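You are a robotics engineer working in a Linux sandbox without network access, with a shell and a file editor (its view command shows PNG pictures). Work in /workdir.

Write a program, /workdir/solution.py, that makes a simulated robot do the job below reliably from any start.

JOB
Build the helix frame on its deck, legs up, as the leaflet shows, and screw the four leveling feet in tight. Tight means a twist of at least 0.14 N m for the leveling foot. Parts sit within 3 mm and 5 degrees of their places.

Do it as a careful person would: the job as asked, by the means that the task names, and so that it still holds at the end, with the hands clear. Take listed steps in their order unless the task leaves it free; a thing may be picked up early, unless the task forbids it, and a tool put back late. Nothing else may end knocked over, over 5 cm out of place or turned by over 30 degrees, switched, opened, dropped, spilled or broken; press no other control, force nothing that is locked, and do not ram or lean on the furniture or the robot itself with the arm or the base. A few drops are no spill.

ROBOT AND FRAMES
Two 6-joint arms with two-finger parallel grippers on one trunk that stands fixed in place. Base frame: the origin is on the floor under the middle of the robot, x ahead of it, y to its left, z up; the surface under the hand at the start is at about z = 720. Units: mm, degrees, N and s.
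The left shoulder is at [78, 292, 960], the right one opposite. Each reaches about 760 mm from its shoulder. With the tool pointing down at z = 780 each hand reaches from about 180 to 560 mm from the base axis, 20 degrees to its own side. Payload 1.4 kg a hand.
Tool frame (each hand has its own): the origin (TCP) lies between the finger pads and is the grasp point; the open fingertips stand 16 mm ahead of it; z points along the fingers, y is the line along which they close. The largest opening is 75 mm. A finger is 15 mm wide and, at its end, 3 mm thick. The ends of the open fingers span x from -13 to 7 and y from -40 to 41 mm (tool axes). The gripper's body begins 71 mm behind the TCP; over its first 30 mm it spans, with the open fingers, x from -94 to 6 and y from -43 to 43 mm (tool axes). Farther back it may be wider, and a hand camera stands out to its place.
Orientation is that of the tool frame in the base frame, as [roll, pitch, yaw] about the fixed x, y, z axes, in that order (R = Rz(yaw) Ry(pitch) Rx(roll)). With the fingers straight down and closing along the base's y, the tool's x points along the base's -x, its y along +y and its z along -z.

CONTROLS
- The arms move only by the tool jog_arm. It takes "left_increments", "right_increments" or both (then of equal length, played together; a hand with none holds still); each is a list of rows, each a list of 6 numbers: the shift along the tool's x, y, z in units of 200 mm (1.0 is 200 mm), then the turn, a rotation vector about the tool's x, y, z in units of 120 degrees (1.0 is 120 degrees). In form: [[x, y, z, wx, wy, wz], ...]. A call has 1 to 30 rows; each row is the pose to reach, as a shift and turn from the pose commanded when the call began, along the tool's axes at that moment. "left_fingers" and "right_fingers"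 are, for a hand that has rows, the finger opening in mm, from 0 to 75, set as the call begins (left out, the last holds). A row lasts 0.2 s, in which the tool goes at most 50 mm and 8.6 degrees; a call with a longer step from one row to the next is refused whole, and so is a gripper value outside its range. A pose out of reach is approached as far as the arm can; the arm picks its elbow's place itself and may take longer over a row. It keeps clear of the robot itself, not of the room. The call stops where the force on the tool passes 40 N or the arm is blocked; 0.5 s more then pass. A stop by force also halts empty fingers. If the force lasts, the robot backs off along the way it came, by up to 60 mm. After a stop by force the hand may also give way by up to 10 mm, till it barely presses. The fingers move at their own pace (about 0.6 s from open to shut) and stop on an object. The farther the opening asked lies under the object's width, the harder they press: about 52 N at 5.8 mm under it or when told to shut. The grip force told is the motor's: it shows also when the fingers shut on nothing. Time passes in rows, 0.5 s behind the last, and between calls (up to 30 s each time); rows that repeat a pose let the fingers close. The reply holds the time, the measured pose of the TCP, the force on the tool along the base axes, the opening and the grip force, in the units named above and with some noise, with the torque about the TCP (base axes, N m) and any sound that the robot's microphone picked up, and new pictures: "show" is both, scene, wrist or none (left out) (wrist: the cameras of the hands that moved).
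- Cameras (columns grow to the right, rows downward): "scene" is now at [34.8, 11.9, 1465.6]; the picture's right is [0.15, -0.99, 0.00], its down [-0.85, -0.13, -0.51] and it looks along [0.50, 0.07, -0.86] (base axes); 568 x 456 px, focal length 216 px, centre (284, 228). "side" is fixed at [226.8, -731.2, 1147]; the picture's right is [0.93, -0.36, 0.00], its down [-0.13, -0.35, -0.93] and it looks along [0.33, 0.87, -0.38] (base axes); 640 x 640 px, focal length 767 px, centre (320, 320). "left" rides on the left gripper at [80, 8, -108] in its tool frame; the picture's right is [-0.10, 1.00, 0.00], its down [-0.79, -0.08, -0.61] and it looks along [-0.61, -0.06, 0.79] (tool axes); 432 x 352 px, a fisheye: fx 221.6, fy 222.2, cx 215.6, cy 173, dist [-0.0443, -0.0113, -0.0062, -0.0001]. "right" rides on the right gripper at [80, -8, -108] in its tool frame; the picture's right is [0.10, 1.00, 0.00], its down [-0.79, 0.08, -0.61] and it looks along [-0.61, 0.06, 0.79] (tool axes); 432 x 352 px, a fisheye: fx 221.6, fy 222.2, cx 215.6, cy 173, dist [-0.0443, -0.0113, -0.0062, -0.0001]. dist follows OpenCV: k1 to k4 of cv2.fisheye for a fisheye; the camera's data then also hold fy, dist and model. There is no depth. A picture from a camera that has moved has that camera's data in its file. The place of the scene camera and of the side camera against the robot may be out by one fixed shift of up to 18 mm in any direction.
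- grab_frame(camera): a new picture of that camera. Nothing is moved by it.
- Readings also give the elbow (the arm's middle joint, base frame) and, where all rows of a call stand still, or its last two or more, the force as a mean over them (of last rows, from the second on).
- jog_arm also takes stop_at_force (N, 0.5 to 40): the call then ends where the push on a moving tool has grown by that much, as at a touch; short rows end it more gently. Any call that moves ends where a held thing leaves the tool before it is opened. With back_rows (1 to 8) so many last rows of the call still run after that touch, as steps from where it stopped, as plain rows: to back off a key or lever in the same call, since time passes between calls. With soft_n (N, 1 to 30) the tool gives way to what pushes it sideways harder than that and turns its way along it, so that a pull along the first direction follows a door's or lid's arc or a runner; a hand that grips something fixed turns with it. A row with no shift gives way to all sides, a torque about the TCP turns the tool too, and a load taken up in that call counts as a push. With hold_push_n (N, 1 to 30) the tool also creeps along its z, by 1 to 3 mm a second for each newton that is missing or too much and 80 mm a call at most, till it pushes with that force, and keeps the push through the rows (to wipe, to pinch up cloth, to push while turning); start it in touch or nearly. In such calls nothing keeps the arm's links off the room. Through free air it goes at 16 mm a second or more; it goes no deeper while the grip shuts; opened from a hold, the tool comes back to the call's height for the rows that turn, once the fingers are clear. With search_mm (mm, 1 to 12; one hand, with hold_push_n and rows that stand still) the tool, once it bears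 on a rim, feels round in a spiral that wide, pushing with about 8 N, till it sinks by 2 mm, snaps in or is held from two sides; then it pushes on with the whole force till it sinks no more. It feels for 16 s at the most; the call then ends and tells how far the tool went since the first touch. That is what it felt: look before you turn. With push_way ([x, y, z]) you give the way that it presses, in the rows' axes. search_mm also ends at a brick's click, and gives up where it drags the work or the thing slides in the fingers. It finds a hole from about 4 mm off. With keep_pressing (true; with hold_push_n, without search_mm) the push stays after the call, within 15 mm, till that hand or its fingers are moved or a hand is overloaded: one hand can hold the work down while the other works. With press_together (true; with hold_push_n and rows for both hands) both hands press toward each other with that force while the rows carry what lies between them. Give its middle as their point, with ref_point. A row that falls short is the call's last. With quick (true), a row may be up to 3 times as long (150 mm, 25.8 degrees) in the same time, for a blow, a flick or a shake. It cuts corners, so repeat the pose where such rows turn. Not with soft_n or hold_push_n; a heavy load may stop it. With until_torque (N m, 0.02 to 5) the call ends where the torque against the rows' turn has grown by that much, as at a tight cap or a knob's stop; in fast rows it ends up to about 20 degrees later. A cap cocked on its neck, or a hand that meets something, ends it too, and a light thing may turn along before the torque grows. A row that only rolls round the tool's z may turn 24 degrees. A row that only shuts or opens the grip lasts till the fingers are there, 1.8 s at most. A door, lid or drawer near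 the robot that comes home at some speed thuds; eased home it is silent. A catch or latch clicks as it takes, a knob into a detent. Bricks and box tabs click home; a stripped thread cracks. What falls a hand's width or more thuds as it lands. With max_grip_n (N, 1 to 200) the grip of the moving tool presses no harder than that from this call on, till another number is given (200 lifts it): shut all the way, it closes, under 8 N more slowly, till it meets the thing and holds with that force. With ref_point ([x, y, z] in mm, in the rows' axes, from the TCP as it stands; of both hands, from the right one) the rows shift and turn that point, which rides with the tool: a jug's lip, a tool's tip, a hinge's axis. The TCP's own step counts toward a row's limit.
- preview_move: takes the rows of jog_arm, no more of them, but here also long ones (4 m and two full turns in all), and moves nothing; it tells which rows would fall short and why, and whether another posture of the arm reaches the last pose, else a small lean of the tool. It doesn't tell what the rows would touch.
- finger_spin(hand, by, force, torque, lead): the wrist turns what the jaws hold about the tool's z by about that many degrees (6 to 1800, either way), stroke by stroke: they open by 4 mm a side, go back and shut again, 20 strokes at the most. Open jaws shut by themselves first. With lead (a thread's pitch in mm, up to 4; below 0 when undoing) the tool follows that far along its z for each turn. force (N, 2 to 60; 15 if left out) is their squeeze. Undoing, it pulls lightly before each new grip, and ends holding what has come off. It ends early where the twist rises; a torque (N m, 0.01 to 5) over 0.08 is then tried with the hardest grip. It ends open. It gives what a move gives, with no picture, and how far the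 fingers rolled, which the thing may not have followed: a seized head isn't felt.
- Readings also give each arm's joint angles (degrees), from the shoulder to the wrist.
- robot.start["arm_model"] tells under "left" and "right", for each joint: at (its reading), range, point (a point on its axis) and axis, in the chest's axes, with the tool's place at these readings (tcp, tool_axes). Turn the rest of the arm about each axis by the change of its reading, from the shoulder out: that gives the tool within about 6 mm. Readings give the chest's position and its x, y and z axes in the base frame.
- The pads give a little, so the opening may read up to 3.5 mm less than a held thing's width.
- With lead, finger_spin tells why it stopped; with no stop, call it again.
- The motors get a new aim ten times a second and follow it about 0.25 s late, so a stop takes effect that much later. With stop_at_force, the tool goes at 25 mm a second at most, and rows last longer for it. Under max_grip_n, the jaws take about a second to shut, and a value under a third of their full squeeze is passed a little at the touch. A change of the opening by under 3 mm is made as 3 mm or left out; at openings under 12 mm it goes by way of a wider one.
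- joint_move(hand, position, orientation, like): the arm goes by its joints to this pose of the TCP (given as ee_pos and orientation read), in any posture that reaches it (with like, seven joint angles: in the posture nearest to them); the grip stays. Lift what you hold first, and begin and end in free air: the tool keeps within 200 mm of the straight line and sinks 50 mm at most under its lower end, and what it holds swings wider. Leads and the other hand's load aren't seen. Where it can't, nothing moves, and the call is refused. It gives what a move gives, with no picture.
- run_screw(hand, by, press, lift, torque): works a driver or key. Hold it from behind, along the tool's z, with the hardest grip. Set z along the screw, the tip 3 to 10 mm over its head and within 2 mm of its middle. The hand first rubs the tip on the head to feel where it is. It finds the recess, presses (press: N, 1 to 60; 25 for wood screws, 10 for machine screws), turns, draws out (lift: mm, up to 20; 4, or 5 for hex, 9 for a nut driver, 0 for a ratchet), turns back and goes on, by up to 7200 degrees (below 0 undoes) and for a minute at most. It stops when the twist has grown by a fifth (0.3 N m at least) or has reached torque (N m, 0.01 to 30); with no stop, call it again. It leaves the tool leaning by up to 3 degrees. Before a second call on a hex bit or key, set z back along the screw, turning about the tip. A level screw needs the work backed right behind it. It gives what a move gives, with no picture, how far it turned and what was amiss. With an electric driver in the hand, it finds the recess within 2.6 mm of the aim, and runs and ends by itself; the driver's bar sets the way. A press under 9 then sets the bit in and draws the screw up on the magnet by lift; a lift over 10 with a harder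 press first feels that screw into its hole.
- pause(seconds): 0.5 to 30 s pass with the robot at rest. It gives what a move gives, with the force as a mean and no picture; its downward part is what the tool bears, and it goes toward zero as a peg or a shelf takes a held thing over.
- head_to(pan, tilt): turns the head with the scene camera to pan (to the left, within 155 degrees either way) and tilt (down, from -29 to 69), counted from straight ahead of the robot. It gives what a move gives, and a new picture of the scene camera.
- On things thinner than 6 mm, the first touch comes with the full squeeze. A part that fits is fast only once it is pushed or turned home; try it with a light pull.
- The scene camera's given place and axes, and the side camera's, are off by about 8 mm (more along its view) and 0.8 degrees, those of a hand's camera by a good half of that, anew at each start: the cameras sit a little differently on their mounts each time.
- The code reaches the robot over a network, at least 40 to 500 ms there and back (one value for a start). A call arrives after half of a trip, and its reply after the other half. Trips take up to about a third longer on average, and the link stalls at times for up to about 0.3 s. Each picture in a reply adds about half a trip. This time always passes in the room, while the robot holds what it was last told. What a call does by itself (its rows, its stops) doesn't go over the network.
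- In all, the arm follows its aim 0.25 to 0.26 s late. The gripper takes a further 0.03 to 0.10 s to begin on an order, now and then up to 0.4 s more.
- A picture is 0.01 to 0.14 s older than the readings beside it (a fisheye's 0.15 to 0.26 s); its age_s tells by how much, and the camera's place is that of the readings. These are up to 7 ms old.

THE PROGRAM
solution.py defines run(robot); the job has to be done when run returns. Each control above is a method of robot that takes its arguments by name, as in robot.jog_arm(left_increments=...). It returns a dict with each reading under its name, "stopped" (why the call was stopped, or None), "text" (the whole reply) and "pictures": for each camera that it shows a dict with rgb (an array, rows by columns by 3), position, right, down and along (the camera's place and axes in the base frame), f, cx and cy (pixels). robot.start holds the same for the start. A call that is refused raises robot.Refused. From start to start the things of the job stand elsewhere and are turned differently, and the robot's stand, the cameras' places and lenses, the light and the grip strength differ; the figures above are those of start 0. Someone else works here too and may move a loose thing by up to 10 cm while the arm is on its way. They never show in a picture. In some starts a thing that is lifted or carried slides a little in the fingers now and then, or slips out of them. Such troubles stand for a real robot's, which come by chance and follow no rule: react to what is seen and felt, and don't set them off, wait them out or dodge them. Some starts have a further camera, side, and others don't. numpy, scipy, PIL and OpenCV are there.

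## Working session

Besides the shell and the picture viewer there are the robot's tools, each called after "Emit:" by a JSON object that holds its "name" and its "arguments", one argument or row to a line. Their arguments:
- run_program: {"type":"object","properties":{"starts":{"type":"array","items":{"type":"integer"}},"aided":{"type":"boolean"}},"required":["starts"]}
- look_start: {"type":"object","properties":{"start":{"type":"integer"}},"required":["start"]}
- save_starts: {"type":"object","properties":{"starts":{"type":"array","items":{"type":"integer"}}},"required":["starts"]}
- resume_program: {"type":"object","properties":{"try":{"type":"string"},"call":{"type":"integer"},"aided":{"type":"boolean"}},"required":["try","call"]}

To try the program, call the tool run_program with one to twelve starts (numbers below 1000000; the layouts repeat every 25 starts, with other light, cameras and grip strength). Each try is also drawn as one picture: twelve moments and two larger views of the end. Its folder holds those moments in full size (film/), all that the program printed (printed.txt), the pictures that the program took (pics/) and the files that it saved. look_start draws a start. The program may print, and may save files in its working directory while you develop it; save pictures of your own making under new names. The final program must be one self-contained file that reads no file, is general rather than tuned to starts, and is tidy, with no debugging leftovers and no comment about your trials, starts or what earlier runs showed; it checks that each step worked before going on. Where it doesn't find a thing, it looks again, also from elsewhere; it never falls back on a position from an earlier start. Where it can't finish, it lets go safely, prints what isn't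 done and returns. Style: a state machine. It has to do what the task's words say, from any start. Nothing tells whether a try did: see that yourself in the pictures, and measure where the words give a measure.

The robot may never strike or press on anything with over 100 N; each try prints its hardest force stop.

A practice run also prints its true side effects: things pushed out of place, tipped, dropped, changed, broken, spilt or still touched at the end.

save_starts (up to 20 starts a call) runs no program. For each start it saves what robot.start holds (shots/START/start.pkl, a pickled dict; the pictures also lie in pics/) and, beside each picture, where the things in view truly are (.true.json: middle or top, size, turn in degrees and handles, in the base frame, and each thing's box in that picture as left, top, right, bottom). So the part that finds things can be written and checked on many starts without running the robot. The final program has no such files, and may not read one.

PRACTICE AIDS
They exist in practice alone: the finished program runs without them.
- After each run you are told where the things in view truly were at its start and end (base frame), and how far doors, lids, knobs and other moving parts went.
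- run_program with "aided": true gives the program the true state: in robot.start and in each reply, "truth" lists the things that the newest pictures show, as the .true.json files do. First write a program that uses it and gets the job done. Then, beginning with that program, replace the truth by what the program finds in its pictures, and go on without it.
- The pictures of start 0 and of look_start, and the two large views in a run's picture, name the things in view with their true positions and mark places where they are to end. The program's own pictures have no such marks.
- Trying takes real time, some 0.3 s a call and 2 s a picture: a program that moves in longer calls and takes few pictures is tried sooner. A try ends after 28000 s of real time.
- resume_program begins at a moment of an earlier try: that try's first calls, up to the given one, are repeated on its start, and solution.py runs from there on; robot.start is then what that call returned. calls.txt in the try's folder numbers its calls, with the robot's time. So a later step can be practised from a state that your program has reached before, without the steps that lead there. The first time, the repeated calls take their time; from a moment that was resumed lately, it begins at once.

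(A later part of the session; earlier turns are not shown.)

```bash
cd /workdir/dev; cat src/10_geom.py src/20_shape.py src/25_parts.py
```

```text
import collections
import functools
import itertools
import math

import cv2
import numpy as np
from scipy import ndimage
from scipy.spatial import cKDTree, distance
from scipy.spatial.transform import Rotation

# ---------------------------------------------------------------- geometry

EX, EY, EZ = np.eye(3)


def rot(vector):
    """Rotation matrix of a rotation vector given in degrees."""
    return cv2.Rodrigues(np.radians(np.asarray(vector, float)))[0]


def rotvec(matrix):
    """Rotation vector, in degrees, of a rotation matrix."""
    m = matrix
    v = np.array([m[2, 1] - m[1, 2], m[0, 2] - m[2, 0], m[1, 0] - m[0, 1]]) / 2
    sine, cosine = norm(v), (np.trace(m) - 1) / 2
    if sine < 1e-6:
        return np.degrees(v if cosine > 0 else cv2.Rodrigues(np.ascontiguousarray(m))[0].ravel())
    return v / sine * math.degrees(math.atan2(sine, cosine))


def from_euler(angles):
    return rot(angles[2] * EZ) @ rot(angles[1] * EY) @ rot(angles[0] * EX)


def to_euler(m):
    return np.degrees([math.atan2(m[2, 1], m[2, 2]), -math.asin(np.clip(m[2, 0], -1, 1)), math.atan2(m[1, 0], m[0, 0])])


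def norm(v):
    return math.sqrt(float(np.dot(v, v)))


def unit(v):
    return np.asarray(v, float) / (norm(v) + 1e-12)


def rigid(matrix=None, place=(0, 0, 0)):
    pose = np.eye(4)
    if matrix is not None:
        pose[:3, :3] = matrix
    pose[:3, 3] = place
    return pose


def shift(x=0.0, y=0.0, z=0.0):
    return rigid(None, (x, y, z))


def turn(x=0.0, y=0.0, z=0.0):
    return rigid(rot((x, y, z)))


def planar(x, y, z, yaw):
    return rigid(rot((0, 0, yaw)), (x, y, z))


def twist(six):
    return rigid(rot(six[3:6]), six[:3])


def inv(pose):
    return rigid(pose[:3, :3].T, -pose[:3, :3].T @ pose[:3, 3])


def carry(pose, points):
    return np.asarray(points, float) @ pose[:3, :3].T + pose[:3, 3]


def gap(start, goal):
    """Shift and turn from one pose to another, along the axes that both are given in."""
    return np.r_[goal[:3, 3] - start[:3, 3], rotvec(goal[:3, :3] @ start[:3, :3].T)]


def nudge(pose, six):
    """The pose shifted, and turned about its own origin, along the outer axes."""
    return rigid(rot(six[3:6]) @ pose[:3, :3], pose[:3, 3] + six[:3])


def between(start, goal, share):
    return nudge(start, gap(start, goal) * share)


def yaw_of(pose):
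    return math.degrees(math.atan2(pose[1, 0], pose[0, 0]))


def wrap(angle, period=360.0):
    return (angle + period / 2) % period - period / 2


def carry_all(poses, points):
    """The points under each of many poses."""
    return points @ np.swapaxes(poses[..., :3, :3], -1, -2) + poses[..., None, :3, 3]


def aligned(pose, axis):
    """The pose, turned the shortest way till its z lies along axis."""
    hinge = np.cross(pose[:3, 2], axis)
    angle = math.degrees(math.atan2(norm(hinge), pose[:3, 2] @ axis))
    return nudge(pose, np.r_[0, 0, 0, (unit(hinge) if norm(hinge) > 1e-6 else pose[:3, 0]) * angle])


def down(place, yaw=0.0, tilt=0.0):
    """A tool pose with the fingers pointing down, tilted about their closing line."""
    return rigid(rot((0, 0, yaw)) @ rot((0, 180 - tilt, 0)), place)


def square_up(matrix):
    u, _, vt = np.linalg.svd(np.asarray(matrix, float))
    return u @ vt
# ---------------------------------------------------------------- shapes

ORANGE = (0.8, 0.0, -0.6)  # colour directions in which a top face stands out
LIGHT = (0.45, 0.8, 0.4)


def box(x, y, z):
    return [[min(x), min(y), min(z)], [max(x), max(y), max(z)]]


def corners(block):
    return np.array(list(itertools.product(*np.transpose(block))), float)


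def span(middle, size):
    return middle - size / 2, middle + size / 2


def within(points, boxes, margin=0.0):
    if not len(boxes):
        return np.zeros(len(points), bool)
    p = points[:, None]
    return ((p > boxes[:, 0] - margin) & (p < boxes[:, 1] + margin)).all(2).any(1)


class Shape:
    """A body made of boxes less holes, with points spread along its outer edges."""

    black = False

    def __init__(self, boxes, holes=(), step=4.0, tint=LIGHT, keep=None, extras=()):
        self.boxes = np.array(boxes, float).reshape(-1, 2, 3)
        self.blocks = np.array([corners(block) for block in [*boxes, *extras]])
        self.holes = np.array(holes, float).reshape(-1, 2, 3)
        found = [np.zeros((0, 12))]
        for low, high in [*self.boxes, *self.holes]:
            for axis in range(3):
                found += self._edges_along(low, high, axis, step)
        rows = np.unique(np.vstack(found).round(3), axis=0)
        if keep is not None:
            rows = rows[keep(rows[:, :3], rows[:, 3:6], rows[:, 6:9])]
        self.points, self.along, self.face, self.flank = (rows[:, i:i + 3] for i in (0, 3, 6, 9))
        self.tint = np.broadcast_to(tint(self.points) if callable(tint) else tint, self.points.shape)
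        self.signed, self.flat = self.face[:, 2] > 0.5, np.zeros(len(rows), bool)
        self.whole = self
        self.skin = np.vstack([np.linspace(a, b, 2 + int(norm(b - a) / 15)) for block in self.blocks
                               for a, b in itertools.combinations(block, 2) if (a != b).sum() == 1])

    def add_ring(self, radius, tint):
        """Adds the rim of a round mark in the middle of the level z = 0."""
        angles = np.arange(0, 2 * math.pi, 1.6 / radius)
        outward = np.c_[np.cos(angles), np.sin(angles), 0 * angles]
        ring = dict(points=radius * outward, along=np.cross(EZ, outward), face=EZ, flank=outward, tint=tint)
        for name, rows in ring.items():
            setattr(self, name, np.vstack([getattr(self, name), np.broadcast_to(rows, outward.shape)]))
        self.signed, self.flat = np.r_[self.signed, angles >= 0], np.r_[self.flat, angles >= 0]

    def solid(self, points):
        return within(points, self.boxes) & ~within(points, self.holes)

    def _edges_along(self, low, high, axis, step):
        """Rows of point, direction and the normals of both faces; a top face comes first."""
        a, b = [i for i in (2, 1, 0) if i != axis]
        eye = np.eye(3)
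        length = high[axis] - low[axis]
        count = max(1, round(length / step))
        signs = list(itertools.product((1, -1), repeat=2))
        out = []
        for at_a, at_b in itertools.product((low[a], high[a]), (low[b], high[b])):
            p = np.zeros((count, 3))
            p[:, axis] = low[axis] + (np.arange(count) + 0.5) * length / count
            p[:, a], p[:, b] = at_a, at_b
            filled = np.array([self.solid(p + 0.05 * (i * eye[a] + j * eye[b])) for i, j in signs])
            for (i, j), here in zip(signs, filled):
                q = p[here & (filled.sum(0) == 1)]
                out.append(np.hstack([q, np.tile([*eye[axis], *(-i * eye[a]), *(-j * eye[b])], (len(q), 1))]))
        return out

    def hides(self, eye, points):
        """Which points lie behind this body as seen from eye, all in its own frame."""
        ray = points - eye
        reach = np.linalg.norm(ray, axis=1)
        ray = ray / reach[:, None]
        ray[abs(ray) < 1e-9] = 1e-9

        def crossing(boxes, grow):
            t0 = (boxes[:, 0] - grow - eye) / ray[:, None]
            t1 = (boxes[:, 1] + grow - eye) / ray[:, None]
            return np.minimum(t0, t1).max(2), np.maximum(t0, t1).min(2)

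        enter, leave = crossing(self.boxes, -0.1)
        leave = np.minimum(leave, reach[:, None] - 0.5)
        hit = (enter < leave) & (leave > 0)
        if len(self.holes):
            h_in, h_out = crossing(self.holes, 0.1)
            hit &= ~((h_in[:, None] <= enter[..., None]) & (h_out[:, None] >= leave[..., None])).any(2)
        return hit.any(1)


class Outline:
    """Edge points given one by one: each on the rim of a face, with the flank pointing off it."""

    def __init__(self, points, along, face, flank, tint, black=False):
        self.points = np.asarray(points, float)
        self.along, self.face, self.flank, self.tint = (
            np.broadcast_to(np.asarray(a, float), self.points.shape) for a in (along, face, flank, tint))
        self.signed, self.flat = np.ones(len(self.points), bool), np.zeros(len(self.points), bool)
        self.black = black

    @staticmethod
    def hides(eye, points):
        return np.zeros(len(points), bool)
# ---------------------------------------------------------------- the parts of the kit

TABLE = 720.0
DECK_TOP = 9.0
FRAME_TOP = DECK_TOP + 40
LONG_ROWS, CROSS_ROWS = (-105.0, 0.0, 105.0), (-135.0, 0.0, 135.0)
POCKETS = [(x, y) for x in (-118.0, 118.0) for y in (-88.0, 88.0)]
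LEG_HEIGHT, LEG_WIDTH = 100.0, 24.0
JOIST_WIDTH = 9.0
RACK_FLOOR = 6.0
HEAD, HEAD_RADIUS, STUD, STUD_RADIUS = 13.5, 15.0, 12.0, 4.0  # a foot's origin is the middle of its head
THREAD = 5.0  # how high a foot stands over its seat before it is turned


def top_edges(points, along, face):
    return face[:, 2] > 0.5


def make_deck():
    boxes = [box(span(0, 330), span(0, 270), (0, DECK_TOP))]
    for i, j in itertools.product((1, -1), repeat=2):
        boxes += [box((i * 96.5, i * 105.5), (j * 66.5, j * 99), (DECK_TOP, 41)),
                  box((i * 105.5, i * 129), (j * 66.5, j * 75.5), (DECK_TOP, 41))]
    slots = [box(span(x, 30.4), span(y, 9.3), (-1, DECK_TOP + 0.01)) for x in (-60, 60) for y in LONG_ROWS]
    return Shape(boxes, slots, 3.0, lambda p: np.where(p[:, 2:] < 20, ORANGE, (0, 0.6, 0.8)), top_edges)


def make_joist(long):
    """A joist along x, with the origin in the middle of its top. Among other wood only its top shows well."""
    thick = span(0, JOIST_WIDTH)
    if long:
        boxes = [box(span(0, 320), thick, (-40, 0))] + [box(span(x, 30), thick, (-47, -40)) for x in (-60, 60)]
        notches = [box(span(x, 9.6), (-6, 6), (-20, 1)) for x in CROSS_ROWS]
    else:
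        boxes = [box(span(0, 260), thick, (-40, 0))]
        notches = [box(span(x, 9.6), (-6, 6), (-41, -20)) for x in LONG_ROWS]
    joist = Shape(boxes, notches, 3.0, keep=lambda points, along, face: points[:, 2] > -0.1)
    joist.whole = Shape(boxes, notches, 3.0)
    return joist


def make_leg():
    """A leg with the origin in the middle of its top, where a grey insert with a dark hole sits."""
    leg = Shape([box(span(0, LEG_WIDTH), span(0, LEG_WIDTH), (-LEG_HEIGHT, 0))], step=2.5)
    leg.signed[:] = False
    leg.add_ring(9.2, (-0.6, 0, 0.8))
    leg.add_ring(4.15, np.negative(LIGHT))
    return leg


DECK, LEG = make_deck(), make_leg()
LONG_JOIST, CROSS_JOIST = make_joist(True), make_joist(False)
FOOT = Shape([box(span(0, a), span(0, b), span(0, HEAD)) for a, b in ((30, 12), (23, 23), (12, 30))]
             + [box(span(0, 2 * STUD_RADIUS), span(0, 2 * STUD_RADIUS), (-HEAD / 2 - STUD, 0))],
             keep=lambda p, along, face: np.zeros(len(p), bool))
JOIST_RACK = Shape([box(span(0, 340), span(0, 250), (0, RACK_FLOOR))], step=5.0, tint=ORANGE, keep=top_edges,
                   extras=[box(span(x, 20), span(0, 250), (0, 28)) for x in (-90, 90)])
LEG_RACK = Shape([box(span(0, 280), span(0, 200), (0, RACK_FLOOR)),
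                  box(span(0, 260), span(-50, 50), (RACK_FLOOR, 22)),
                  box(span(0, 260), span(50, 24), (RACK_FLOOR, 22))],
                 step=4.0, tint=lambda p: np.where(p[:, 2:] < 10, ORANGE, LIGHT), keep=top_edges)
JOIST_BERTHS = [("long joist" if i < 3 else "cross joist", shift(0, 42 * i - 105, 55)) for i in range(6)]
LEG_BERTHS = [shift(x, -50, RACK_FLOOR + LEG_HEIGHT) for x in (-105, -35, 35, 105)]

# ---------------------------------------------------------------- the gripper

FINGER_Z = [-52, -45, -30, -15, -10, -5, 5, 14]
FINGER_THICKNESS = [23.85, 21.3, 15.0, 8.65, 7.0, 6.2, 4.4, 2.75]
FINGER_FRONT = 6.5


def make_finger(side):
    """What the hand's camera sees of a finger's outline, with the pad at y = 0."""
    z = np.arange(13.5, -52, -1.5)
    outer = np.c_[z * 0 + FINGER_FRONT, side * np.interp(z, FINGER_Z, FINGER_THICKNESS), z]
    back = np.linspace((-12.7, 0, 6), (-27.8, 0, -16), 22)
    tip = np.linspace((FINGER_FRONT, side * 0.6, 14.6), (FINGER_FRONT, side * 1.4, 14.6), 3)
    lines = [(outer, EX, side * EY), (back, -side * EY, (-0.82, 0, 0.57)), (tip, EX, EZ)]
    along = np.vstack([np.gradient(line, axis=0) for line, _, _ in lines])
    face, flank = (np.vstack([np.tile(entry[i], (len(entry[0]), 1)) for entry in lines]) for i in (1, 2))
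    along /= np.linalg.norm(along, axis=1)[:, None]
    return Outline(np.vstack([outer, back, tip]), along, face, flank, (-0.7, -0.55, -0.4), black=True)


FINGERS = {side: make_finger(side) for side in (1, -1)}


def make_hand_points():
    """Points on the surface of one finger (pad at y = 0, outer side toward +y) and of the body."""
    z = np.array([16, 12, 7, 2, -4, -10, -17, -24, -31, -38, -44, -50, -60, -70])
    back = np.interp(z, [-70, -60, -48, -42, -30, -16, 6, 16], [-55, -102, -102, -80, -55, -33, -15, -8])
    thick = np.interp(z, FINGER_Z, FINGER_THICKNESS)
    finger = [(x, y, h) for h, b, t in zip(z, back, thick)
              for x in np.linspace(7, b, 2 + int((7 - b) / 10)) for y in np.linspace(0, t, 2 + int(t / 10))]
    body = [(x, y, h) for x in np.linspace(-94, 6, 6) for y in np.linspace(-46, 46, 6) for h in (-71, -100)]
    camera = [(x, y, h) for x in (72, 90, 108) for y in (-24, 0, 24) for h in (-98, -132)]
    stalk = [(x, 0, -116) for x in (10, 30, 50)]
    wrist = [(-44 + 32 * math.cos(a), 32 * math.sin(a), h) for a in np.arange(8) * math.pi / 4
             for h in (-125, -155, -190)]
    return np.array(finger, float), np.array(body + camera + stalk + wrist, float)


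FINGER_POINTS, BODY_POINTS = make_hand_points()
HAND_CORNERS = np.array([(x, side * y, z) for side in (1, -1) for x, y, z in (
    (7, 28, 16), (-10, 28, 16), (7, 48, -50), (-102, 48, -48), (-94, 46, -100), (108, 24, -98), (108, 24, -132))], float)


def hand_points(opening):
    finger = FINGER_POINTS + (0, opening / 2, 0)
    return np.vstack([finger, finger * (1, -1, 1), BODY_POINTS])


def mask_hand(view, tool, opening):
    """Takes the hand that carries the camera out of the usable part of its picture."""
    mask = np.zeros(view.usable.shape, np.uint8)
    finger = FINGER_POINTS + (0, opening / 2, 0)
    body = np.array([(x, y, z) for x in (8, -94) for y in np.linspace(-52, 52, 5) for z in (-64, -150)])
    for points in (finger, finger * (1, -1, 1), body):
        pixels = view.pixels(carry(tool, points))
        cv2.fillConvexPoly(mask, cv2.convexHull(np.rint(pixels).astype(np.int32)), 1)
    view.open = view.inside & (cv2.dilate(mask, np.ones((5, 5), np.uint8)) == 0)
    view.usable = view.usable & view.open


def mask_arm(view, joints, tool, opening):
    """Takes an arm that stands between the camera and the table out of the usable part of a picture."""
    limbs = np.vstack([np.linspace(a, b, 12) for a, b in zip(joints[:4], joints[1:5])])
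    hand = carry(tool, hand_points(opening))
    points = carry(inv(view.pose), np.vstack([limbs, hand]))
    radii = np.r_[np.full(len(limbs), 50), np.where(hand_points(opening)[:, 2] > -65, 5, 14)]
    mask = np.zeros(view.usable.shape, np.uint8)
    depths = points[:, 2] if view.dist is None else np.linalg.norm(points, axis=1) * (points[:, 2] > 0)
    for depth, pixel, radius in zip(depths, view.project(points), radii):
        if depth > 30:
            cv2.circle(mask, tuple(int(v) for v in pixel), math.ceil(view.focal[0] * radius / depth), 1, -1)
    view.usable, view.open = view.usable & (mask == 0), view.open & (mask == 0)
```

```bash
cd /workdir/dev; cat src/30_view.py
```

```text
# ---------------------------------------------------------------- pictures

class View:
    """One picture with its lens and the camera pose that came with it."""

    def __init__(self, picture):
        self.rgb = np.asarray(picture["rgb"])
        self.image = cv2.GaussianBlur(self.rgb.astype(np.float32), (0, 0), 0.6)
        self.focal = np.array([picture["f"], picture.get("fy", picture["f"])], float)
        self.centre = np.array([picture["cx"], picture["cy"]], float)
        self.dist = picture.get("dist")
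        axes = np.array([picture["right"], picture["down"], picture["along"]], float).T
        self.given = rigid(square_up(axes), picture["position"])
        self.pose = self.given
        self.inside = np.zeros(self.rgb.shape[:2], bool)
        self.inside[3:-3, 3:-3] = True
        if self.dist is not None:
            rows, columns = np.indices(self.inside.shape)
            self.inside &= np.hypot(columns - self.centre[0], rows - self.centre[1]) < 0.95 * self.focal[0]
        self.usable = self.open = self.inside & ~self._robot()

    def _robot(self):
        """The robot's large black parts, and the black corners of a fisheye picture."""
        top = self.image.max(2)
        chroma = top - self.image.min(2)
        white = np.percentile(top, 90)
        dark = ((top < 0.42 * white) & (chroma < 0.3 * top + 4)).astype(np.uint8)
        dark = cv2.morphologyEx(dark, cv2.MORPH_OPEN, np.ones((2, 2), np.uint8))
        _, labels, stats, _ = cv2.connectedComponentsWithStats(dark)
        large = stats[:, cv2.CC_STAT_AREA] > 2500
        large[0] = False
        return cv2.dilate(large[labels].astype(np.uint8), np.ones((7, 7), np.uint8)) > 0

    def _bend(self, angle):
        t = angle * angle
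        k = self.dist
        return angle * (1 + t * (k[0] + t * (k[1] + t * (k[2] + t * k[3]))))

    def project(self, points):
        """Pixels of points given in the camera's frame."""
        xy, z = points[..., :2], points[..., 2:]
        if self.dist is None:
            return xy / np.maximum(z, 1.0) * self.focal + self.centre
        radius = np.linalg.norm(xy, axis=-1, keepdims=True) + 1e-9
        angle = np.arctan2(radius, z)
        bent = self._bend(np.minimum(angle, 1.3)) + np.maximum(angle - 1.3, 0)
        return xy * bent / radius * self.focal + self.centre

    def rays(self, pixels):
        """Unit directions of pixels, in the camera's frame."""
        xy = (np.asarray(pixels, float) - self.centre) / self.focal
        radius = np.linalg.norm(xy, axis=-1, keepdims=True) + 1e-9
        angle = np.arctan(radius)
        if self.dist is not None:
            grid = np.linspace(0, 1.3, 400)
            angle = np.interp(radius, self._bend(grid), grid)
        return np.concatenate([xy / radius * np.sin(angle), np.cos(angle)], -1)

    def pixels(self, points):
        """Pixels of points given in the base frame."""
        return self.project(carry(inv(self.pose), points))

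    def on_level(self, pixels, z):
        """Where the rays of these pixels meet the level z."""
        ray = self.rays(pixels) @ self.pose[:3, :3].T
        eye = self.pose[:3, 3]
        return eye + ray * (z - eye[2]) / np.minimum(ray[..., 2:], -1e-3)

    def sample(self, pixels, image=None):
        image = self.image if image is None else image
        flat = np.asarray(pixels, np.float32).reshape(-1, 2)
        padded = np.zeros((-(-max(len(flat), 1) // 512) * 512, 2), np.float32)
        padded[:len(flat)] = flat
        out = cv2.remap(image, padded.reshape(-1, 512, 2), None, cv2.INTER_LINEAR, borderMode=cv2.BORDER_REPLICATE)
        return out.reshape(-1, *image.shape[2:])[:len(flat)].reshape(*np.shape(pixels)[:-1], *image.shape[2:])

    def clear(self, pixels, mask=None):
        mask = self.usable if mask is None else mask
        p = np.rint(pixels).astype(int)
        inside = (p >= 0).all(-1) & (p[..., 0] < mask.shape[1]) & (p[..., 1] < mask.shape[0])
        return inside & mask[p[..., 1].clip(0, mask.shape[0] - 1), p[..., 0].clip(0, mask.shape[1] - 1)]


# ---------------------------------------------------------------- fitting shapes to edges

class Trace:
    """The edge points of one shape that a view shows, and where the picture has them."""

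    def __init__(self, view, bodies, index):
        shape, pose = bodies[index][:2]
        self.view, self.index, self.pose = view, index, pose
        self.weight = bodies[index][2]
        eye = inv(pose)[:3, 3]
        sight = eye - shape.points
        sight /= np.linalg.norm(sight, axis=1)[:, None]
        face, flank = (sight * shape.face).sum(1), (sight * shape.flank).sum(1)
        pixels = view.project(carry(pose, shape.points))
        self.mask = view.inside if shape.black else view.usable
        pick = np.flatnonzero(((face > 0.1) | (flank > 0.1) & ~shape.flat) & view.clear(pixels, self.mask))
        for other, other_pose, _ in bodies:
            if len(pick) and not shape.black:
                into = inv(other_pose) @ pose
                pick = pick[~other.hides(carry(into, eye), carry(into, shape.points[pick]))]
        points = shape.points[pick]
        tangent = view.project(carry(pose, points + shape.along[pick])) - pixels[pick]
        scale = np.linalg.norm(tangent, axis=1) + 1e-9
        tangent /= scale[:, None]
        normal = tangent[:, ::-1] * (1, -1)
        outward = ((view.project(carry(pose, points + shape.flank[pick])) - pixels[pick]) * normal).sum(1)
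        self.normal = normal * np.where(outward < 0, -1, 1)[:, None]
        self.tangent, self.points, self.pick, self.shape = tangent, points, pick, shape
        self.signed = shape.signed[pick] & ((face[pick] > 0.1) | shape.black)
        self.tint = shape.tint[pick]
        self.trust = np.where(self.signed, 1.0, 0.5) * np.clip(scale / 0.7, 0.15, 1.0)
        self.start = pixels[pick]

    def scan(self, reach):
        """Edge strength along each point's normal, in steps of half a pixel."""
        steps = np.arange(-2 * reach - 2, 2 * reach + 3) / 2
        line = self.start[:, None] + steps[:, None] * self.normal[:, None]
        profile = sum(self.view.sample(line + side * self.tangent[:, None]) for side in (-1.2, 0, 1.2)) / 3
        drop = (profile[:, :-2] - profile[:, 2:]) / (profile[:, 1:-1].mean(2, keepdims=True) + 25)
        raw = profile[:, :-2] - profile[:, 2:]
        signed = self.signed[:, None]
        self.sharp = np.where(signed, (raw * self.tint[:, None]).sum(2), np.linalg.norm(raw, axis=2))
        self.strength = np.where(signed, (drop * self.tint[:, None]).sum(2), np.linalg.norm(drop, axis=2))
        self.strength = np.maximum(self.strength, 0) * self.view.clear(line[:, 1:-1], self.mask)
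        self.steps = steps[1:-1]

    def match(self, reach):
        """Picks the likeliest edge within reach pixels of each point."""
        self.scan(reach)
        s = self.sharp
        peak = (s[:, 1:-1] >= s[:, :-2]) & (s[:, 1:-1] > s[:, 2:])
        strength = np.minimum(self.strength[:, 1:-1], 0.25) * peak
        best = (strength * np.exp(-0.5 * (self.steps[1:-1] / (0.7 * reach)) ** 2)).argmax(1)
        rows = np.arange(len(s))
        a, b, c = (s[rows, best + i] for i in range(3))
        self.offset = self.steps[best + 1] + 0.25 * (a - c) / np.minimum(a - 2 * b + c, -1e-6)
        self.quality = np.clip((strength[rows, best] - 0.025) / 0.1, 0, 1)
        self.offset[self.quality == 0] = 0

    def sensitivity(self):
        """Pixels that each point moves along its normal as the shape shifts and turns (mm, degrees)."""
        seen = carry(self.pose, self.points)
        slope = np.array([((self.view.project(seen + 0.01 * axis) - self.start) * self.normal).sum(1) / 0.01
                          for axis in np.eye(3)]).T
        return np.hstack([slope, np.radians(np.cross(seen - self.pose[:3, 3], slope))])


class Fit:
    """Fits parameters so that shapes lie on the edges that one or more views show.

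    layout(x) gives, for each view, a list of (shape, pose in the camera's frame, weight); a
    shape of weight 0 only hides others. sigma is how far each parameter is likely to be from 0.
    """

    def __init__(self, views, layout, sigma, start=None):
        self.views, self.layout = views, layout
        self.sigma = np.array(sigma, float)
        self.x = np.zeros(len(sigma)) if start is None else np.array(start, float)
        self.motions = None

    def _trace(self):
        self.traces = [(v, Trace(view, bodies, i))
                       for v, (view, bodies) in enumerate(zip(self.views, self.layout(self.x)))
                       for i, body in enumerate(bodies) if body[2] > 0]

    def _jacobian(self):
        if self.motions is None:
            scenes = [self.layout(self.x + step) for step in np.eye(len(self.x)) * 0.01]
            self.motions = [np.array([gap(t.pose, scene[v][t.index][1]) for scene in scenes]).T / 0.01
                            for v, t in self.traces]
        return np.vstack([t.sensitivity() @ motion for (_, t), motion in zip(self.traces, self.motions)])

    def _joined(self, name):
        return np.concatenate([getattr(t, name) for _, t in self.traces])

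    def refine(self, reaches=(6, 4, 3, 2, 2)):
        self.motions = None
        for reach in reaches:
            self._trace()
            for _, trace in self.traces:
                trace.match(reach)
            jacobian, offset = self._jacobian(), self._joined("offset")
            base = np.concatenate([t.quality * t.trust * t.weight for _, t in self.traces])
            step = np.zeros(len(self.x))
            for width in np.geomspace(0.6 * reach, 0.22 * reach, 5):
                weight = base / (1 + ((offset - jacobian @ step) / width) ** 2) ** 2
                self.normal = jacobian.T @ (jacobian * weight[:, None]) + np.diag(self.sigma ** -2)
                step = np.linalg.solve(self.normal, jacobian.T @ (weight * offset) - self.x / self.sigma ** 2)
            self.x = self.x + step
            rest = np.split(offset - jacobian @ step, np.cumsum([len(t.points) for _, t in self.traces])[:-1])
            for (_, trace), residual in zip(self.traces, rest):
                trace.residual = residual
                trace.good = (abs(residual) < 0.8) & (trace.quality > 0.15)
        self.spread = np.sqrt(np.diag(np.linalg.inv(self.normal)))
        return self

    def support(self, index=None, view=None):
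        """The share of the visible edge that was found where it should be, and its amount."""
        chosen = [t for v, t in self.traces if index in (None, t.index) and view in (None, v)]
        found = sum((t.trust * t.good).sum() for t in chosen)
        return found / (sum(t.trust.sum() for t in chosen) + 1e-6), found

    def search(self, scale=1.0, reach=24, seeds=3, draws=1500):
        """Looks for the best fit within about scale times sigma of the present parameters."""
        self._trace()
        for _, trace in self.traces:
            trace.scan(reach)
        trust = np.concatenate([t.trust * t.weight for _, t in self.traces]).astype(np.float32)
        if len(trust) < 10:
            return self.refine((2,))
        strength = np.minimum(self._joined("strength"), 0.15)
        jacobian = (2 * self._jacobian()).astype(np.float32)
        rng = np.random.default_rng(0)
        few = rng.permutation(len(trust))[:400]
        strength, jacobian, trust = strength[few], jacobian[few], trust[few]
        rows, middle = np.arange(len(few))[:, None], strength.shape[1] // 2
        sigma = self.sigma * scale

        def scores(steps, blur):
            table = ndimage.gaussian_filter1d(ndimage.maximum_filter1d(strength, int(blur) + 1), blur, mode="constant")
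            table[:, [0, -1]] = 0
            at = np.rint(jacobian @ steps.T.astype(np.float32) + middle).astype(int).clip(0, 2 * middle)
            return trust @ table[rows, at] / trust.sum() - 0.0005 * ((steps / sigma) ** 2).sum(1)

        steps = rng.normal(size=(draws, len(sigma))) * sigma
        steps[0] = 0
        for blur in (6.0, 4.0, 3.0, 2.0):
            steps = steps[np.argsort(-scores(steps, blur))[:draws // 25]]
            shape = np.linalg.inv(jacobian.T @ jacobian / (len(few) * blur ** 2) + np.diag(sigma ** -2.0))
            jitter = rng.normal(size=(len(steps) * 24, len(sigma))) @ np.linalg.cholesky(shape).T * 0.6
            steps = np.vstack([steps, np.repeat(steps, 24, axis=0) + jitter])
        starts = []
        for step in steps[np.argsort(-scores(steps, 2.0))]:
            if all(np.std(jacobian @ (step - other)) > 5 for other in starts):
                starts.append(step)
            if len(starts) == seeds:
                break
        origin, results = self.x, []
        for step in starts:
            self.x = origin + step
            share, amount = self.refine((5, 3, 2)).support()
            results.append((share * amount ** 0.5, self.x))
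        self.x = max(results, key=lambda result: result[0])[1]
        return self.refine((3, 2, 2))
```

```bash
cd /workdir/dev; cat src/40_kin.py src/50_world.py src/55_survey.py
```

```text
# ---------------------------------------------------------------- arm kinematics

JOINTS = [0, 1, 3, 4, 5, 6]  # of the seven readings, those that belong to real joints


class Chain:
    """Kinematics of one arm: a turning base, three hinges in one plane and a two-axis wrist."""

    def __init__(self, model, chest):
        self.at = np.array(model["at"])[JOINTS]
        self.axes = np.array([unit(model["axis"][i]) for i in JOINTS])
        self.points = np.array(model["point"])[JOINTS] + chest
        self.limits = np.array(model["range"])[JOINTS]
        self.home = rigid(square_up(np.array(model["tool_axes"]).T), np.array(model["tcp"]) + chest)
        self.sign = round(self.axes[0, 2])
        tool, points, _ = self.links([0, 0, 90, 0, 90, 0])
        self.base = np.array([*points[0, :2], points[1, 2]])
        self.shoulder = points[1, 0] - points[0, 0]
        self.upper = points[2, 2] - points[1, 2]
        fore = points[3] - points[2]
        self.fore, self.crook = norm(fore), math.degrees(math.atan2(fore[2], fore[0]))
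        self.wrist = points[4, 0] - points[3, 0]
        self.centre = carry(inv(tool), [points[4, 0], points[3, 1], points[3, 2]])

    def links(self, angles):
        """The tool's pose, and a point and the axis of each joint."""
        pose, points, axes = np.eye(4), [], []
        for point, axis, angle in zip(self.points, self.axes, np.asarray(angles) - self.at):
            points.append(carry(pose, point))
            axes.append(pose[:3, :3] @ axis)
            matrix = rot(axis * angle)
            pose = pose @ rigid(matrix, point - matrix @ point)
        return pose @ self.home, np.array(points), np.array(axes)

    def pose(self, angles):
        return self.links(angles)[0]

    def jacobian(self, angles):
        tool, points, axes = self.links(angles)
        return np.vstack([np.radians(np.cross(axes, tool[:3, 3] - points)).T, axes.T])

    def sharpen(self, angles, pose):
        """The coarsely rounded joint readings, refined by the tool's pose as read."""
        jacobian = self.jacobian(angles)
        return angles + np.linalg.solve(jacobian.T @ jacobian + np.eye(6), jacobian.T @ gap(self.pose(angles), pose))

    def weight(self, angles):
        """Roughly the torque, in N m, that the arm's own weight puts on each joint."""
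        tool, points, axes = self.links(angles)
        centres = np.array([points[0], (points[1] + points[2]) / 2, (points[2] + points[3]) / 2,
                            (points[3] + points[4]) / 2, points[5], carry(tool, (-44, 0, -85))])
        mass = np.triu(np.tile([0, 1.5, 1.0, 0.45, 0.4, 0.6], (6, 1)))
        lever = mass @ centres - mass.sum(1)[:, None] * points
        return 9.81e-3 * (lever[:, 0] * axes[:, 1] - lever[:, 1] * axes[:, 0])

    def solve(self, poses):
        """Joint angles for tool poses, and the length of arm that is left to stretch."""
        x, y, z = np.moveaxis(poses[..., :3, :3] @ self.centre + poses[..., :3, 3] - self.base, -1, 0)
        swing = np.arctan2(y, x)
        c, s = np.cos(swing)[..., None], np.sin(swing)[..., None]
        ahead, aside = c * poses[..., 0, :3] + s * poses[..., 1, :3], c * poses[..., 1, :3] - s * poses[..., 0, :3]
        dip = np.arctan2(-poses[..., 2, 2], ahead[..., 2])
        side = np.arcsin(np.clip(aside[..., 2], -1, 1))
        roll = np.arctan2(aside[..., 0], aside[..., 1])
        out = np.hypot(x, y) - self.shoulder - self.wrist * np.cos(dip)
        up = z + self.wrist * np.sin(dip)
        stretch = np.hypot(out, up)
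        cosine = (stretch ** 2 - self.upper ** 2 - self.fore ** 2) / (2 * self.upper * self.fore)
        bend = np.arccos(np.clip(cosine, -1, 1))
        lean = np.arctan2(out, up) - np.arctan2(self.fore * np.sin(bend), self.upper + self.fore * np.cos(bend))
        angles = np.stack([self.sign * swing, lean, bend, dip - lean - bend, -self.sign * side, self.sign * roll], -1)
        return np.degrees(angles) + (0, 0, self.crook, 90 - self.crook, 90, 0), self.upper + self.fore - stretch

    def room(self, angles, spare):
        """How far, roughly in degrees, a posture is from limits and awkward ones (below 0: out of reach)."""
        ends = np.minimum(angles - self.limits[:, 0], self.limits[:, 1] - angles).min(-1)
        return np.minimum(np.minimum(ends, spare / 2), 72 - abs(angles[..., 4] - 90))
# ---------------------------------------------------------------- what is known about the scene

HANDS = ("left", "right")
BASES = ("deck", "joist rack", "leg rack")
SAG = np.array([0, 0.08, 0.05, 0.7, 0.3, 0.3])  # degrees that each joint yields per N m, unseen by its motor
TRUNK = (130, 840)  # front and top of the robot's own plate, from which the arms keep their distance
PLAY = np.array([0.9, 0.9, 0.9, 0.25, 0.25, 0.25])  # error of the tool's pose that is new at each place
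DOUBTS = {
    **{(hand, key): sigma for hand in HANDS for key, sigma in (
        ("zero", [1.0, 1.2, 1.2, 2.4, 1.8, 1.8]), ("sag", [0, 0.08, 0.15, 0.3, 0.3, 0.3]), ("base", [10, 6, 4]),
        ("mount", [4, 4, 4.5, 0.3, 0.3, 0.3]), ("play", PLAY))},
    "scene": [8, 8, 8, 0.6, 0.6, 0.6],
    **{base: [0, 0, 0] for base in BASES},
}


class Item:
    """A shape with its pose in a parent frame: the deck, a rack or a hand."""

    def __init__(self, kind, shape, parent, pose):
        self.kind, self.shape, self.parent, self.pose = kind, shape, parent, pose
        self.seat = self.target = None  # the seat on the deck that it stands in, and the one that it is meant for
        self.origin = None  # the parent and pose from which it was taken
        self.width = 0.0  # the opening at which the fingers took it
        self.turned = 0.0  # how far it has been screwed in
        self.shunned = 0.0  # for each grasp, how much speaks against trying it again
        self.views = []
        self.done = self.lost = False


class World:
    """A Kalman filter over the arms' errors, the cameras' mounts and the places of deck and racks."""

    def __init__(self, start):
        ends = np.cumsum([len(sigma) for sigma in DOUBTS.values()])
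        self.slots = {key: slice(end - len(sigma), end) for (key, sigma), end in zip(DOUBTS.items(), ends)}
        self.mean = np.zeros(ends[-1])
        self.cov = np.diag(np.concatenate(list(DOUBTS.values())) ** 2)
        self.chains = {hand: Chain(start["arm_model"][hand], np.array(start["chest position"])) for hand in HANDS}
        self.angles, self.openings, self.items, self.stops = {}, {}, [], 0
        self.read(start)
        self.mounts = {hand: inv(self.chains[hand].pose(self.angles[hand])) @ View(start["pictures"][hand]).given
                       for hand in HANDS}
        self.scene_camera = View(start["pictures"]["scene"]).given

    def read(self, reply):
        self.stops += bool(reply.get("stopped"))
        for hand in HANDS:
            angles = self.chains[hand].sharpen(np.array(reply[hand + "_joint angles"])[JOINTS],
                                               rigid(from_euler(reply[hand + "_orientation"]), reply[hand + "_ee_pos"]))
            kept = math.exp(-norm(angles - self.angles.get(hand, angles)) / 15)
            at = self.slots[hand, "play"]
            self.mean[at] *= kept
            self.cov[at] *= kept
            self.cov[:, at] *= kept
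            self.cov[at, at] += np.diag(PLAY ** 2 * (1.03 - kept ** 2))
            self.angles[hand], self.openings[hand] = angles, reply[hand + "_opening"]

    def place(self, base, pose, sigma=(10, 10, 2)):
        at = self.slots[base]
        self.mean[at] = pose[0, 3], pose[1, 3], yaw_of(pose)
        self.cov[at] = self.cov[:, at] = 0
        self.loosen(base, sigma)

    def loosen(self, base, sigma):
        self.cov[self.slots[base], self.slots[base]] += np.diag(np.square(sigma, dtype=float))

    def _bent(self, hand, angles, state):
        sag = (SAG + state[self.slots[hand, "sag"]]) * self.chains[hand].weight(angles)
        return state[self.slots[hand, "zero"]] + sag

    def _offset(self, hand, state):
        return state[self.slots[hand, "play"]] + np.r_[state[self.slots[hand, "base"]], 0, 0, 0]

    def tool(self, hand, angles=None, state=None):
        """The true pose of the tool at these readings."""
        angles = self.angles[hand] if angles is None else angles
        state = self.mean if state is None else state
        return nudge(self.chains[hand].pose(angles + self._bent(hand, angles, state)), self._offset(hand, state))

    def joints(self, hand):
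        return self.chains[hand].links(self.angles[hand])[1] + self.mean[self.slots[hand, "base"]]

    def held(self, hand):
        return next((item for item in self.items if item.parent == hand), None)

    def _solved(self, hand, poses):
        offset, poses = self._offset(hand, self.mean), np.array(poses)
        poses[..., :3, :3] = rot(-offset[3:]) @ poses[..., :3, :3]
        poses[..., :3, 3] -= offset[:3]
        return self.chains[hand].solve(poses)

    def readings(self, hand, pose):
        """The joint readings at which the tool truly has this pose."""
        angles = self._solved(hand, pose)[0]
        return angles - self._bent(hand, angles, self.mean)

    def room(self, hand, poses):
        """How easily the arm reaches each of these poses (below 0: not at all)."""
        angles, spare = self._solved(hand, poses)
        angles = angles - self.mean[self.slots[hand, "zero"]]
        hull = carry_all(np.asarray(poses), HAND_CORNERS)[..., ::2] - self.mean[self.slots[hand, "base"]][::2]
        off_trunk = np.linalg.norm(np.maximum(hull - TRUNK, 0), axis=-1).min(-1)
        chain = self.chains[hand]
        return np.min([chain.room(angles, spare), angles[..., 2] - chain.crook - 12, off_trunk - 44], 0)

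    def spare(self, hand, poses):
        """The length of arm that is left to stretch at each of these poses."""
        return self._solved(hand, poses)[1]

    def frame(self, name, state=None):
        state = self.mean if state is None else state
        if name in HANDS:
            return self.tool(name, state=state)
        if name in BASES:
            x, y, yaw = state[self.slots[name]]
            return planar(x, y, TABLE, yaw)
        if name == "scene camera":
            return nudge(self.scene_camera, state[self.slots["scene"]])
        if name == "table":
            return shift(z=TABLE)
        hand = name.split()[0]
        return self.tool(hand, state=state) @ nudge(self.mounts[hand], state[self.slots[hand, "mount"]])

    def pose(self, item):
        return self.frame(item.parent) @ item.pose

    def attach(self, item, parent):
        item.pose, item.parent = inv(self.frame(parent)) @ self.pose(item), parent

    def view(self, reply, camera):
        view = View(reply["pictures"][camera])
        view.camera = camera
        if camera == "scene":
            self.scene_camera = view.given
        view.pose = self.frame(camera + " camera")
        for hand in HANDS:
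            if hand == camera:
                mask_hand(view, self.tool(hand), self.openings[hand])
            else:
                mask_arm(view, self.joints(hand), self.tool(hand), self.openings[hand])
        return view

    def _sensitivity(self, names):
        """How the named frames shift and turn with the state."""
        blocks = []
        for name in names:
            block, pose, owner = np.zeros((6, len(self.mean))), self.frame(name), name.replace(" camera", "")
            for key, at in self.slots.items():
                if owner in (key, key[0]):
                    for i in range(at.start, at.stop):
                        state = self.mean.copy()
                        state[i] += 0.01
                        block[:, i] = gap(pose, self.frame(name, state)) / 0.01
            blocks.append(block)
        return np.vstack(blocks)

    def _cast(self, view, free):
        """The items that matter in a view, each with the shape to trace and the weight of its edges."""
        cast = []
        for item in self.items:
            points = carry(self.pose(item), item.shape.skin)
            if item in free or not item.lost and view.clear(view.pixels(points), view.inside).any():
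                near = view.camera == "scene" or np.linalg.norm(points - view.pose[:3, 3], axis=1).min() < 330
                weight = 1.0 if item in free or item.parent == "deck" else 0.5 * near * (item.parent in BASES)
                shape = item.shape if item.parent in BASES else item.shape.whole
                cast.append((item, shape, weight * (len(shape.points) > 0)))
        if view.camera in HANDS and not self.held(view.camera) and self.openings[view.camera] > 15:
            cast += [(Item("finger", finger, view.camera, shift(y=side * self.openings[view.camera] / 2)), finger, 0.3)
                     for side, finger in FINGERS.items()]
        return cast

    def measure(self, views, free=None, wide=False):
        """Fits all that the views show. free maps items to how far their own poses may be off.

        Returns the fit, with the share and the amount of each item's edges that were found.
        """
        free = free or {}
        casts = [self._cast(view, free) for view in views]
        names = sorted({view.camera + " camera" for view in views} | {role[0].parent for cast in casts for role in cast})
        poses = [self.frame(name) for name in names]
        link = self._sensitivity(names)
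        variance, modes = np.linalg.eigh(link @ self.cov @ link.T)
        modes, variance = modes[:, variance > 1e-5], variance[variance > 1e-5]
        count, root = len(variance), modes * np.sqrt(variance)

        def own_pose(item, x):
            if item not in free:
                return item.pose
            at = count + 6 * list(free).index(item)
            return item.pose @ twist(x[at:at + 6] * np.asarray(free[item]))

        def layout(x):
            frames = dict(zip(names, map(nudge, poses, (root @ x[:count]).reshape(-1, 6))))
            eyes = [inv(frames[view.camera + " camera"]) for view in views]
            return [[(shape, eye @ frames[item.parent] @ own_pose(item, x), weight) for item, shape, weight in cast]
                    for eye, cast in zip(eyes, casts)]

        fit = Fit(views, layout, np.ones(count + 6 * len(free)))
        if wide or fit.refine().support(view=0)[0] < 0.72:
            fit.x[:] = 0
            fit.search(1.3, 30 if wide else 16)
        share, amount = fit.support(view=0)
        fit.sound = share > 0.55 and amount > 60
        fit.share, fit.amount = {}, {}
        for item in self.items:
            traces = [t for v, t in fit.traces if casts[v][t.index][0] is item]
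            fit.amount[item] = sum((t.trust * t.good).sum() for t in traces)
            fit.share[item] = fit.amount[item] / (sum(t.trust.sum() for t in traces) + 1e-6)
        fit.gain = self.cov @ link.T @ modes / np.sqrt(variance)
        fit.poses = {item: own_pose(item, fit.x) for item in free if fit.share[item] > 0.4}
        return fit

    def accept(self, fit):
        """Takes a fit into the estimate if it is sound."""
        if fit.sound:
            count = fit.gain.shape[1]
            self.mean += fit.gain @ fit.x[:count]
            self.cov += fit.gain @ (np.linalg.inv(fit.normal)[:count, :count] - np.eye(count)) @ fit.gain.T
            for item, pose in fit.poses.items():
                item.pose = pose
            for view in fit.views:
                view.pose = self.frame(view.camera + " camera")
            for base in BASES:
                self.loosen(base, (0.3, 0.3, 0.06))
        return fit
# ---------------------------------------------------------------- finding things in the scene picture

CELL = 4.0
GRID = np.stack(np.meshgrid(np.arange(120, 900, CELL), np.arange(-720, 720, CELL), indexing="ij"), -1)
OUTLINES = {"deck": (330, 270), "joist rack": (340, 250), "leg rack": (280, 200)}


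def top_view(view, z):
    """The picture as from straight above the level z, with grey things made grey."""
    pixels = view.pixels(np.dstack([GRID, np.full(GRID.shape[:2], z)]))
    image = view.sample(pixels) + 1.0
    middle = image[(abs(GRID[..., 0] - 620) < 270) & (abs(GRID[..., 1]) < 420)]
    middle = middle[middle.sum(1) > 0.6 * np.median(middle.sum(1))]
    warmth = middle[:, 0] / middle[:, 2]
    return image / np.median(middle[warmth < np.percentile(warmth, 45)], axis=0), view.clear(pixels)


def woodiness(image):
    return np.clip(((image[..., 0] - image[..., 2]) / image.sum(2) - 0.05) / 0.07, 0, 1).astype(np.float32)


def rectangles(wood, size, count):
    """The poses at which a rectangle of this size best covers wood and little of what is round it."""
    offsets = np.stack(np.meshgrid(*[np.arange(-58, 59) * CELL] * 2, indexing="ij"), -1)
    yaws, scores = np.arange(-90, 90, 5), []
    for yaw in yaws:
        outside = (abs(offsets @ rot((0, 0, yaw))[:2, :2]) - np.array(size) / 2).max(2)
        inner, ring = outside < 0, (outside >= 0) & (outside < 14)
        kernel = (inner / inner.sum() - 0.7 * ring / ring.sum()).astype(np.float32)
        scores.append(cv2.filter2D(wood, -1, kernel, borderType=cv2.BORDER_CONSTANT))
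    scores, found = np.array(scores), []
    for _ in range(count):
        k, i, j = np.unravel_index(scores.argmax(), scores.shape)
        found.append(planar(*GRID[i, j], TABLE, yaws[k]))
        scores[np.ix_(abs(wrap(yaws - yaws[k], 180)) < 25, abs(GRID[:, 0, 0] - GRID[i, j, 0]) < 35,
                      abs(GRID[0, :, 1] - GRID[i, j, 1]) < 35)] = -1
    return found


def locate(view, base, items):
    """The pose of the deck or a rack that carries these items, and how well it fits."""
    image, _ = top_view(view, TABLE + 12)
    eye, best = inv(view.pose), (0.0, None)
    for guess in rectangles(woodiness(image), OUTLINES[base], 9):
        for start in (guess, guess @ turn(z=180))[:1 if base == "deck" else 2]:
            def place(x):
                return start @ planar(x[0], x[1], x[2], x[3])

            def layout(x):
                return [[(item.shape, eye @ place(x) @ item.pose, 1.0) for item in items]]

            fit = Fit([view], layout, [14, 14, 4, 3]).search(reach=14, seeds=2, draws=600)
            share, amount = fit.support()
            inner = [t.good.mean() for _, t in fit.traces if len(t.good) > 20]
            score = min(share, np.mean(inner or [0])) * min(1.0, amount / 60)
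            if score > best[0]:
                best = score, place(fit.x)
    return best[1], best[0]


def table_edge(view, deck):
    """How far ahead of the robot the table begins, in front of the deck."""
    image, clear = top_view(view, TABLE)
    corners = carry(deck, [(x, y, 0) for x in (-165, 165) for y in (-135, 135)])
    near = int((corners[:, 0].min() - 14 - GRID[0, 0, 0]) / CELL)
    columns = abs(GRID[0, :, 1] - deck[1, 3]) < 110
    strip = np.median(image[near::-1, columns], axis=1)
    level = np.median(strip[:3], axis=0)
    other = (abs(np.log(strip / level)).max(1) > 0.3) | ~clear[near::-1, columns].any(1)
    return GRID[near, 0, 0] - CELL * (other.argmax() if other.any() else near) + CELL / 2
```

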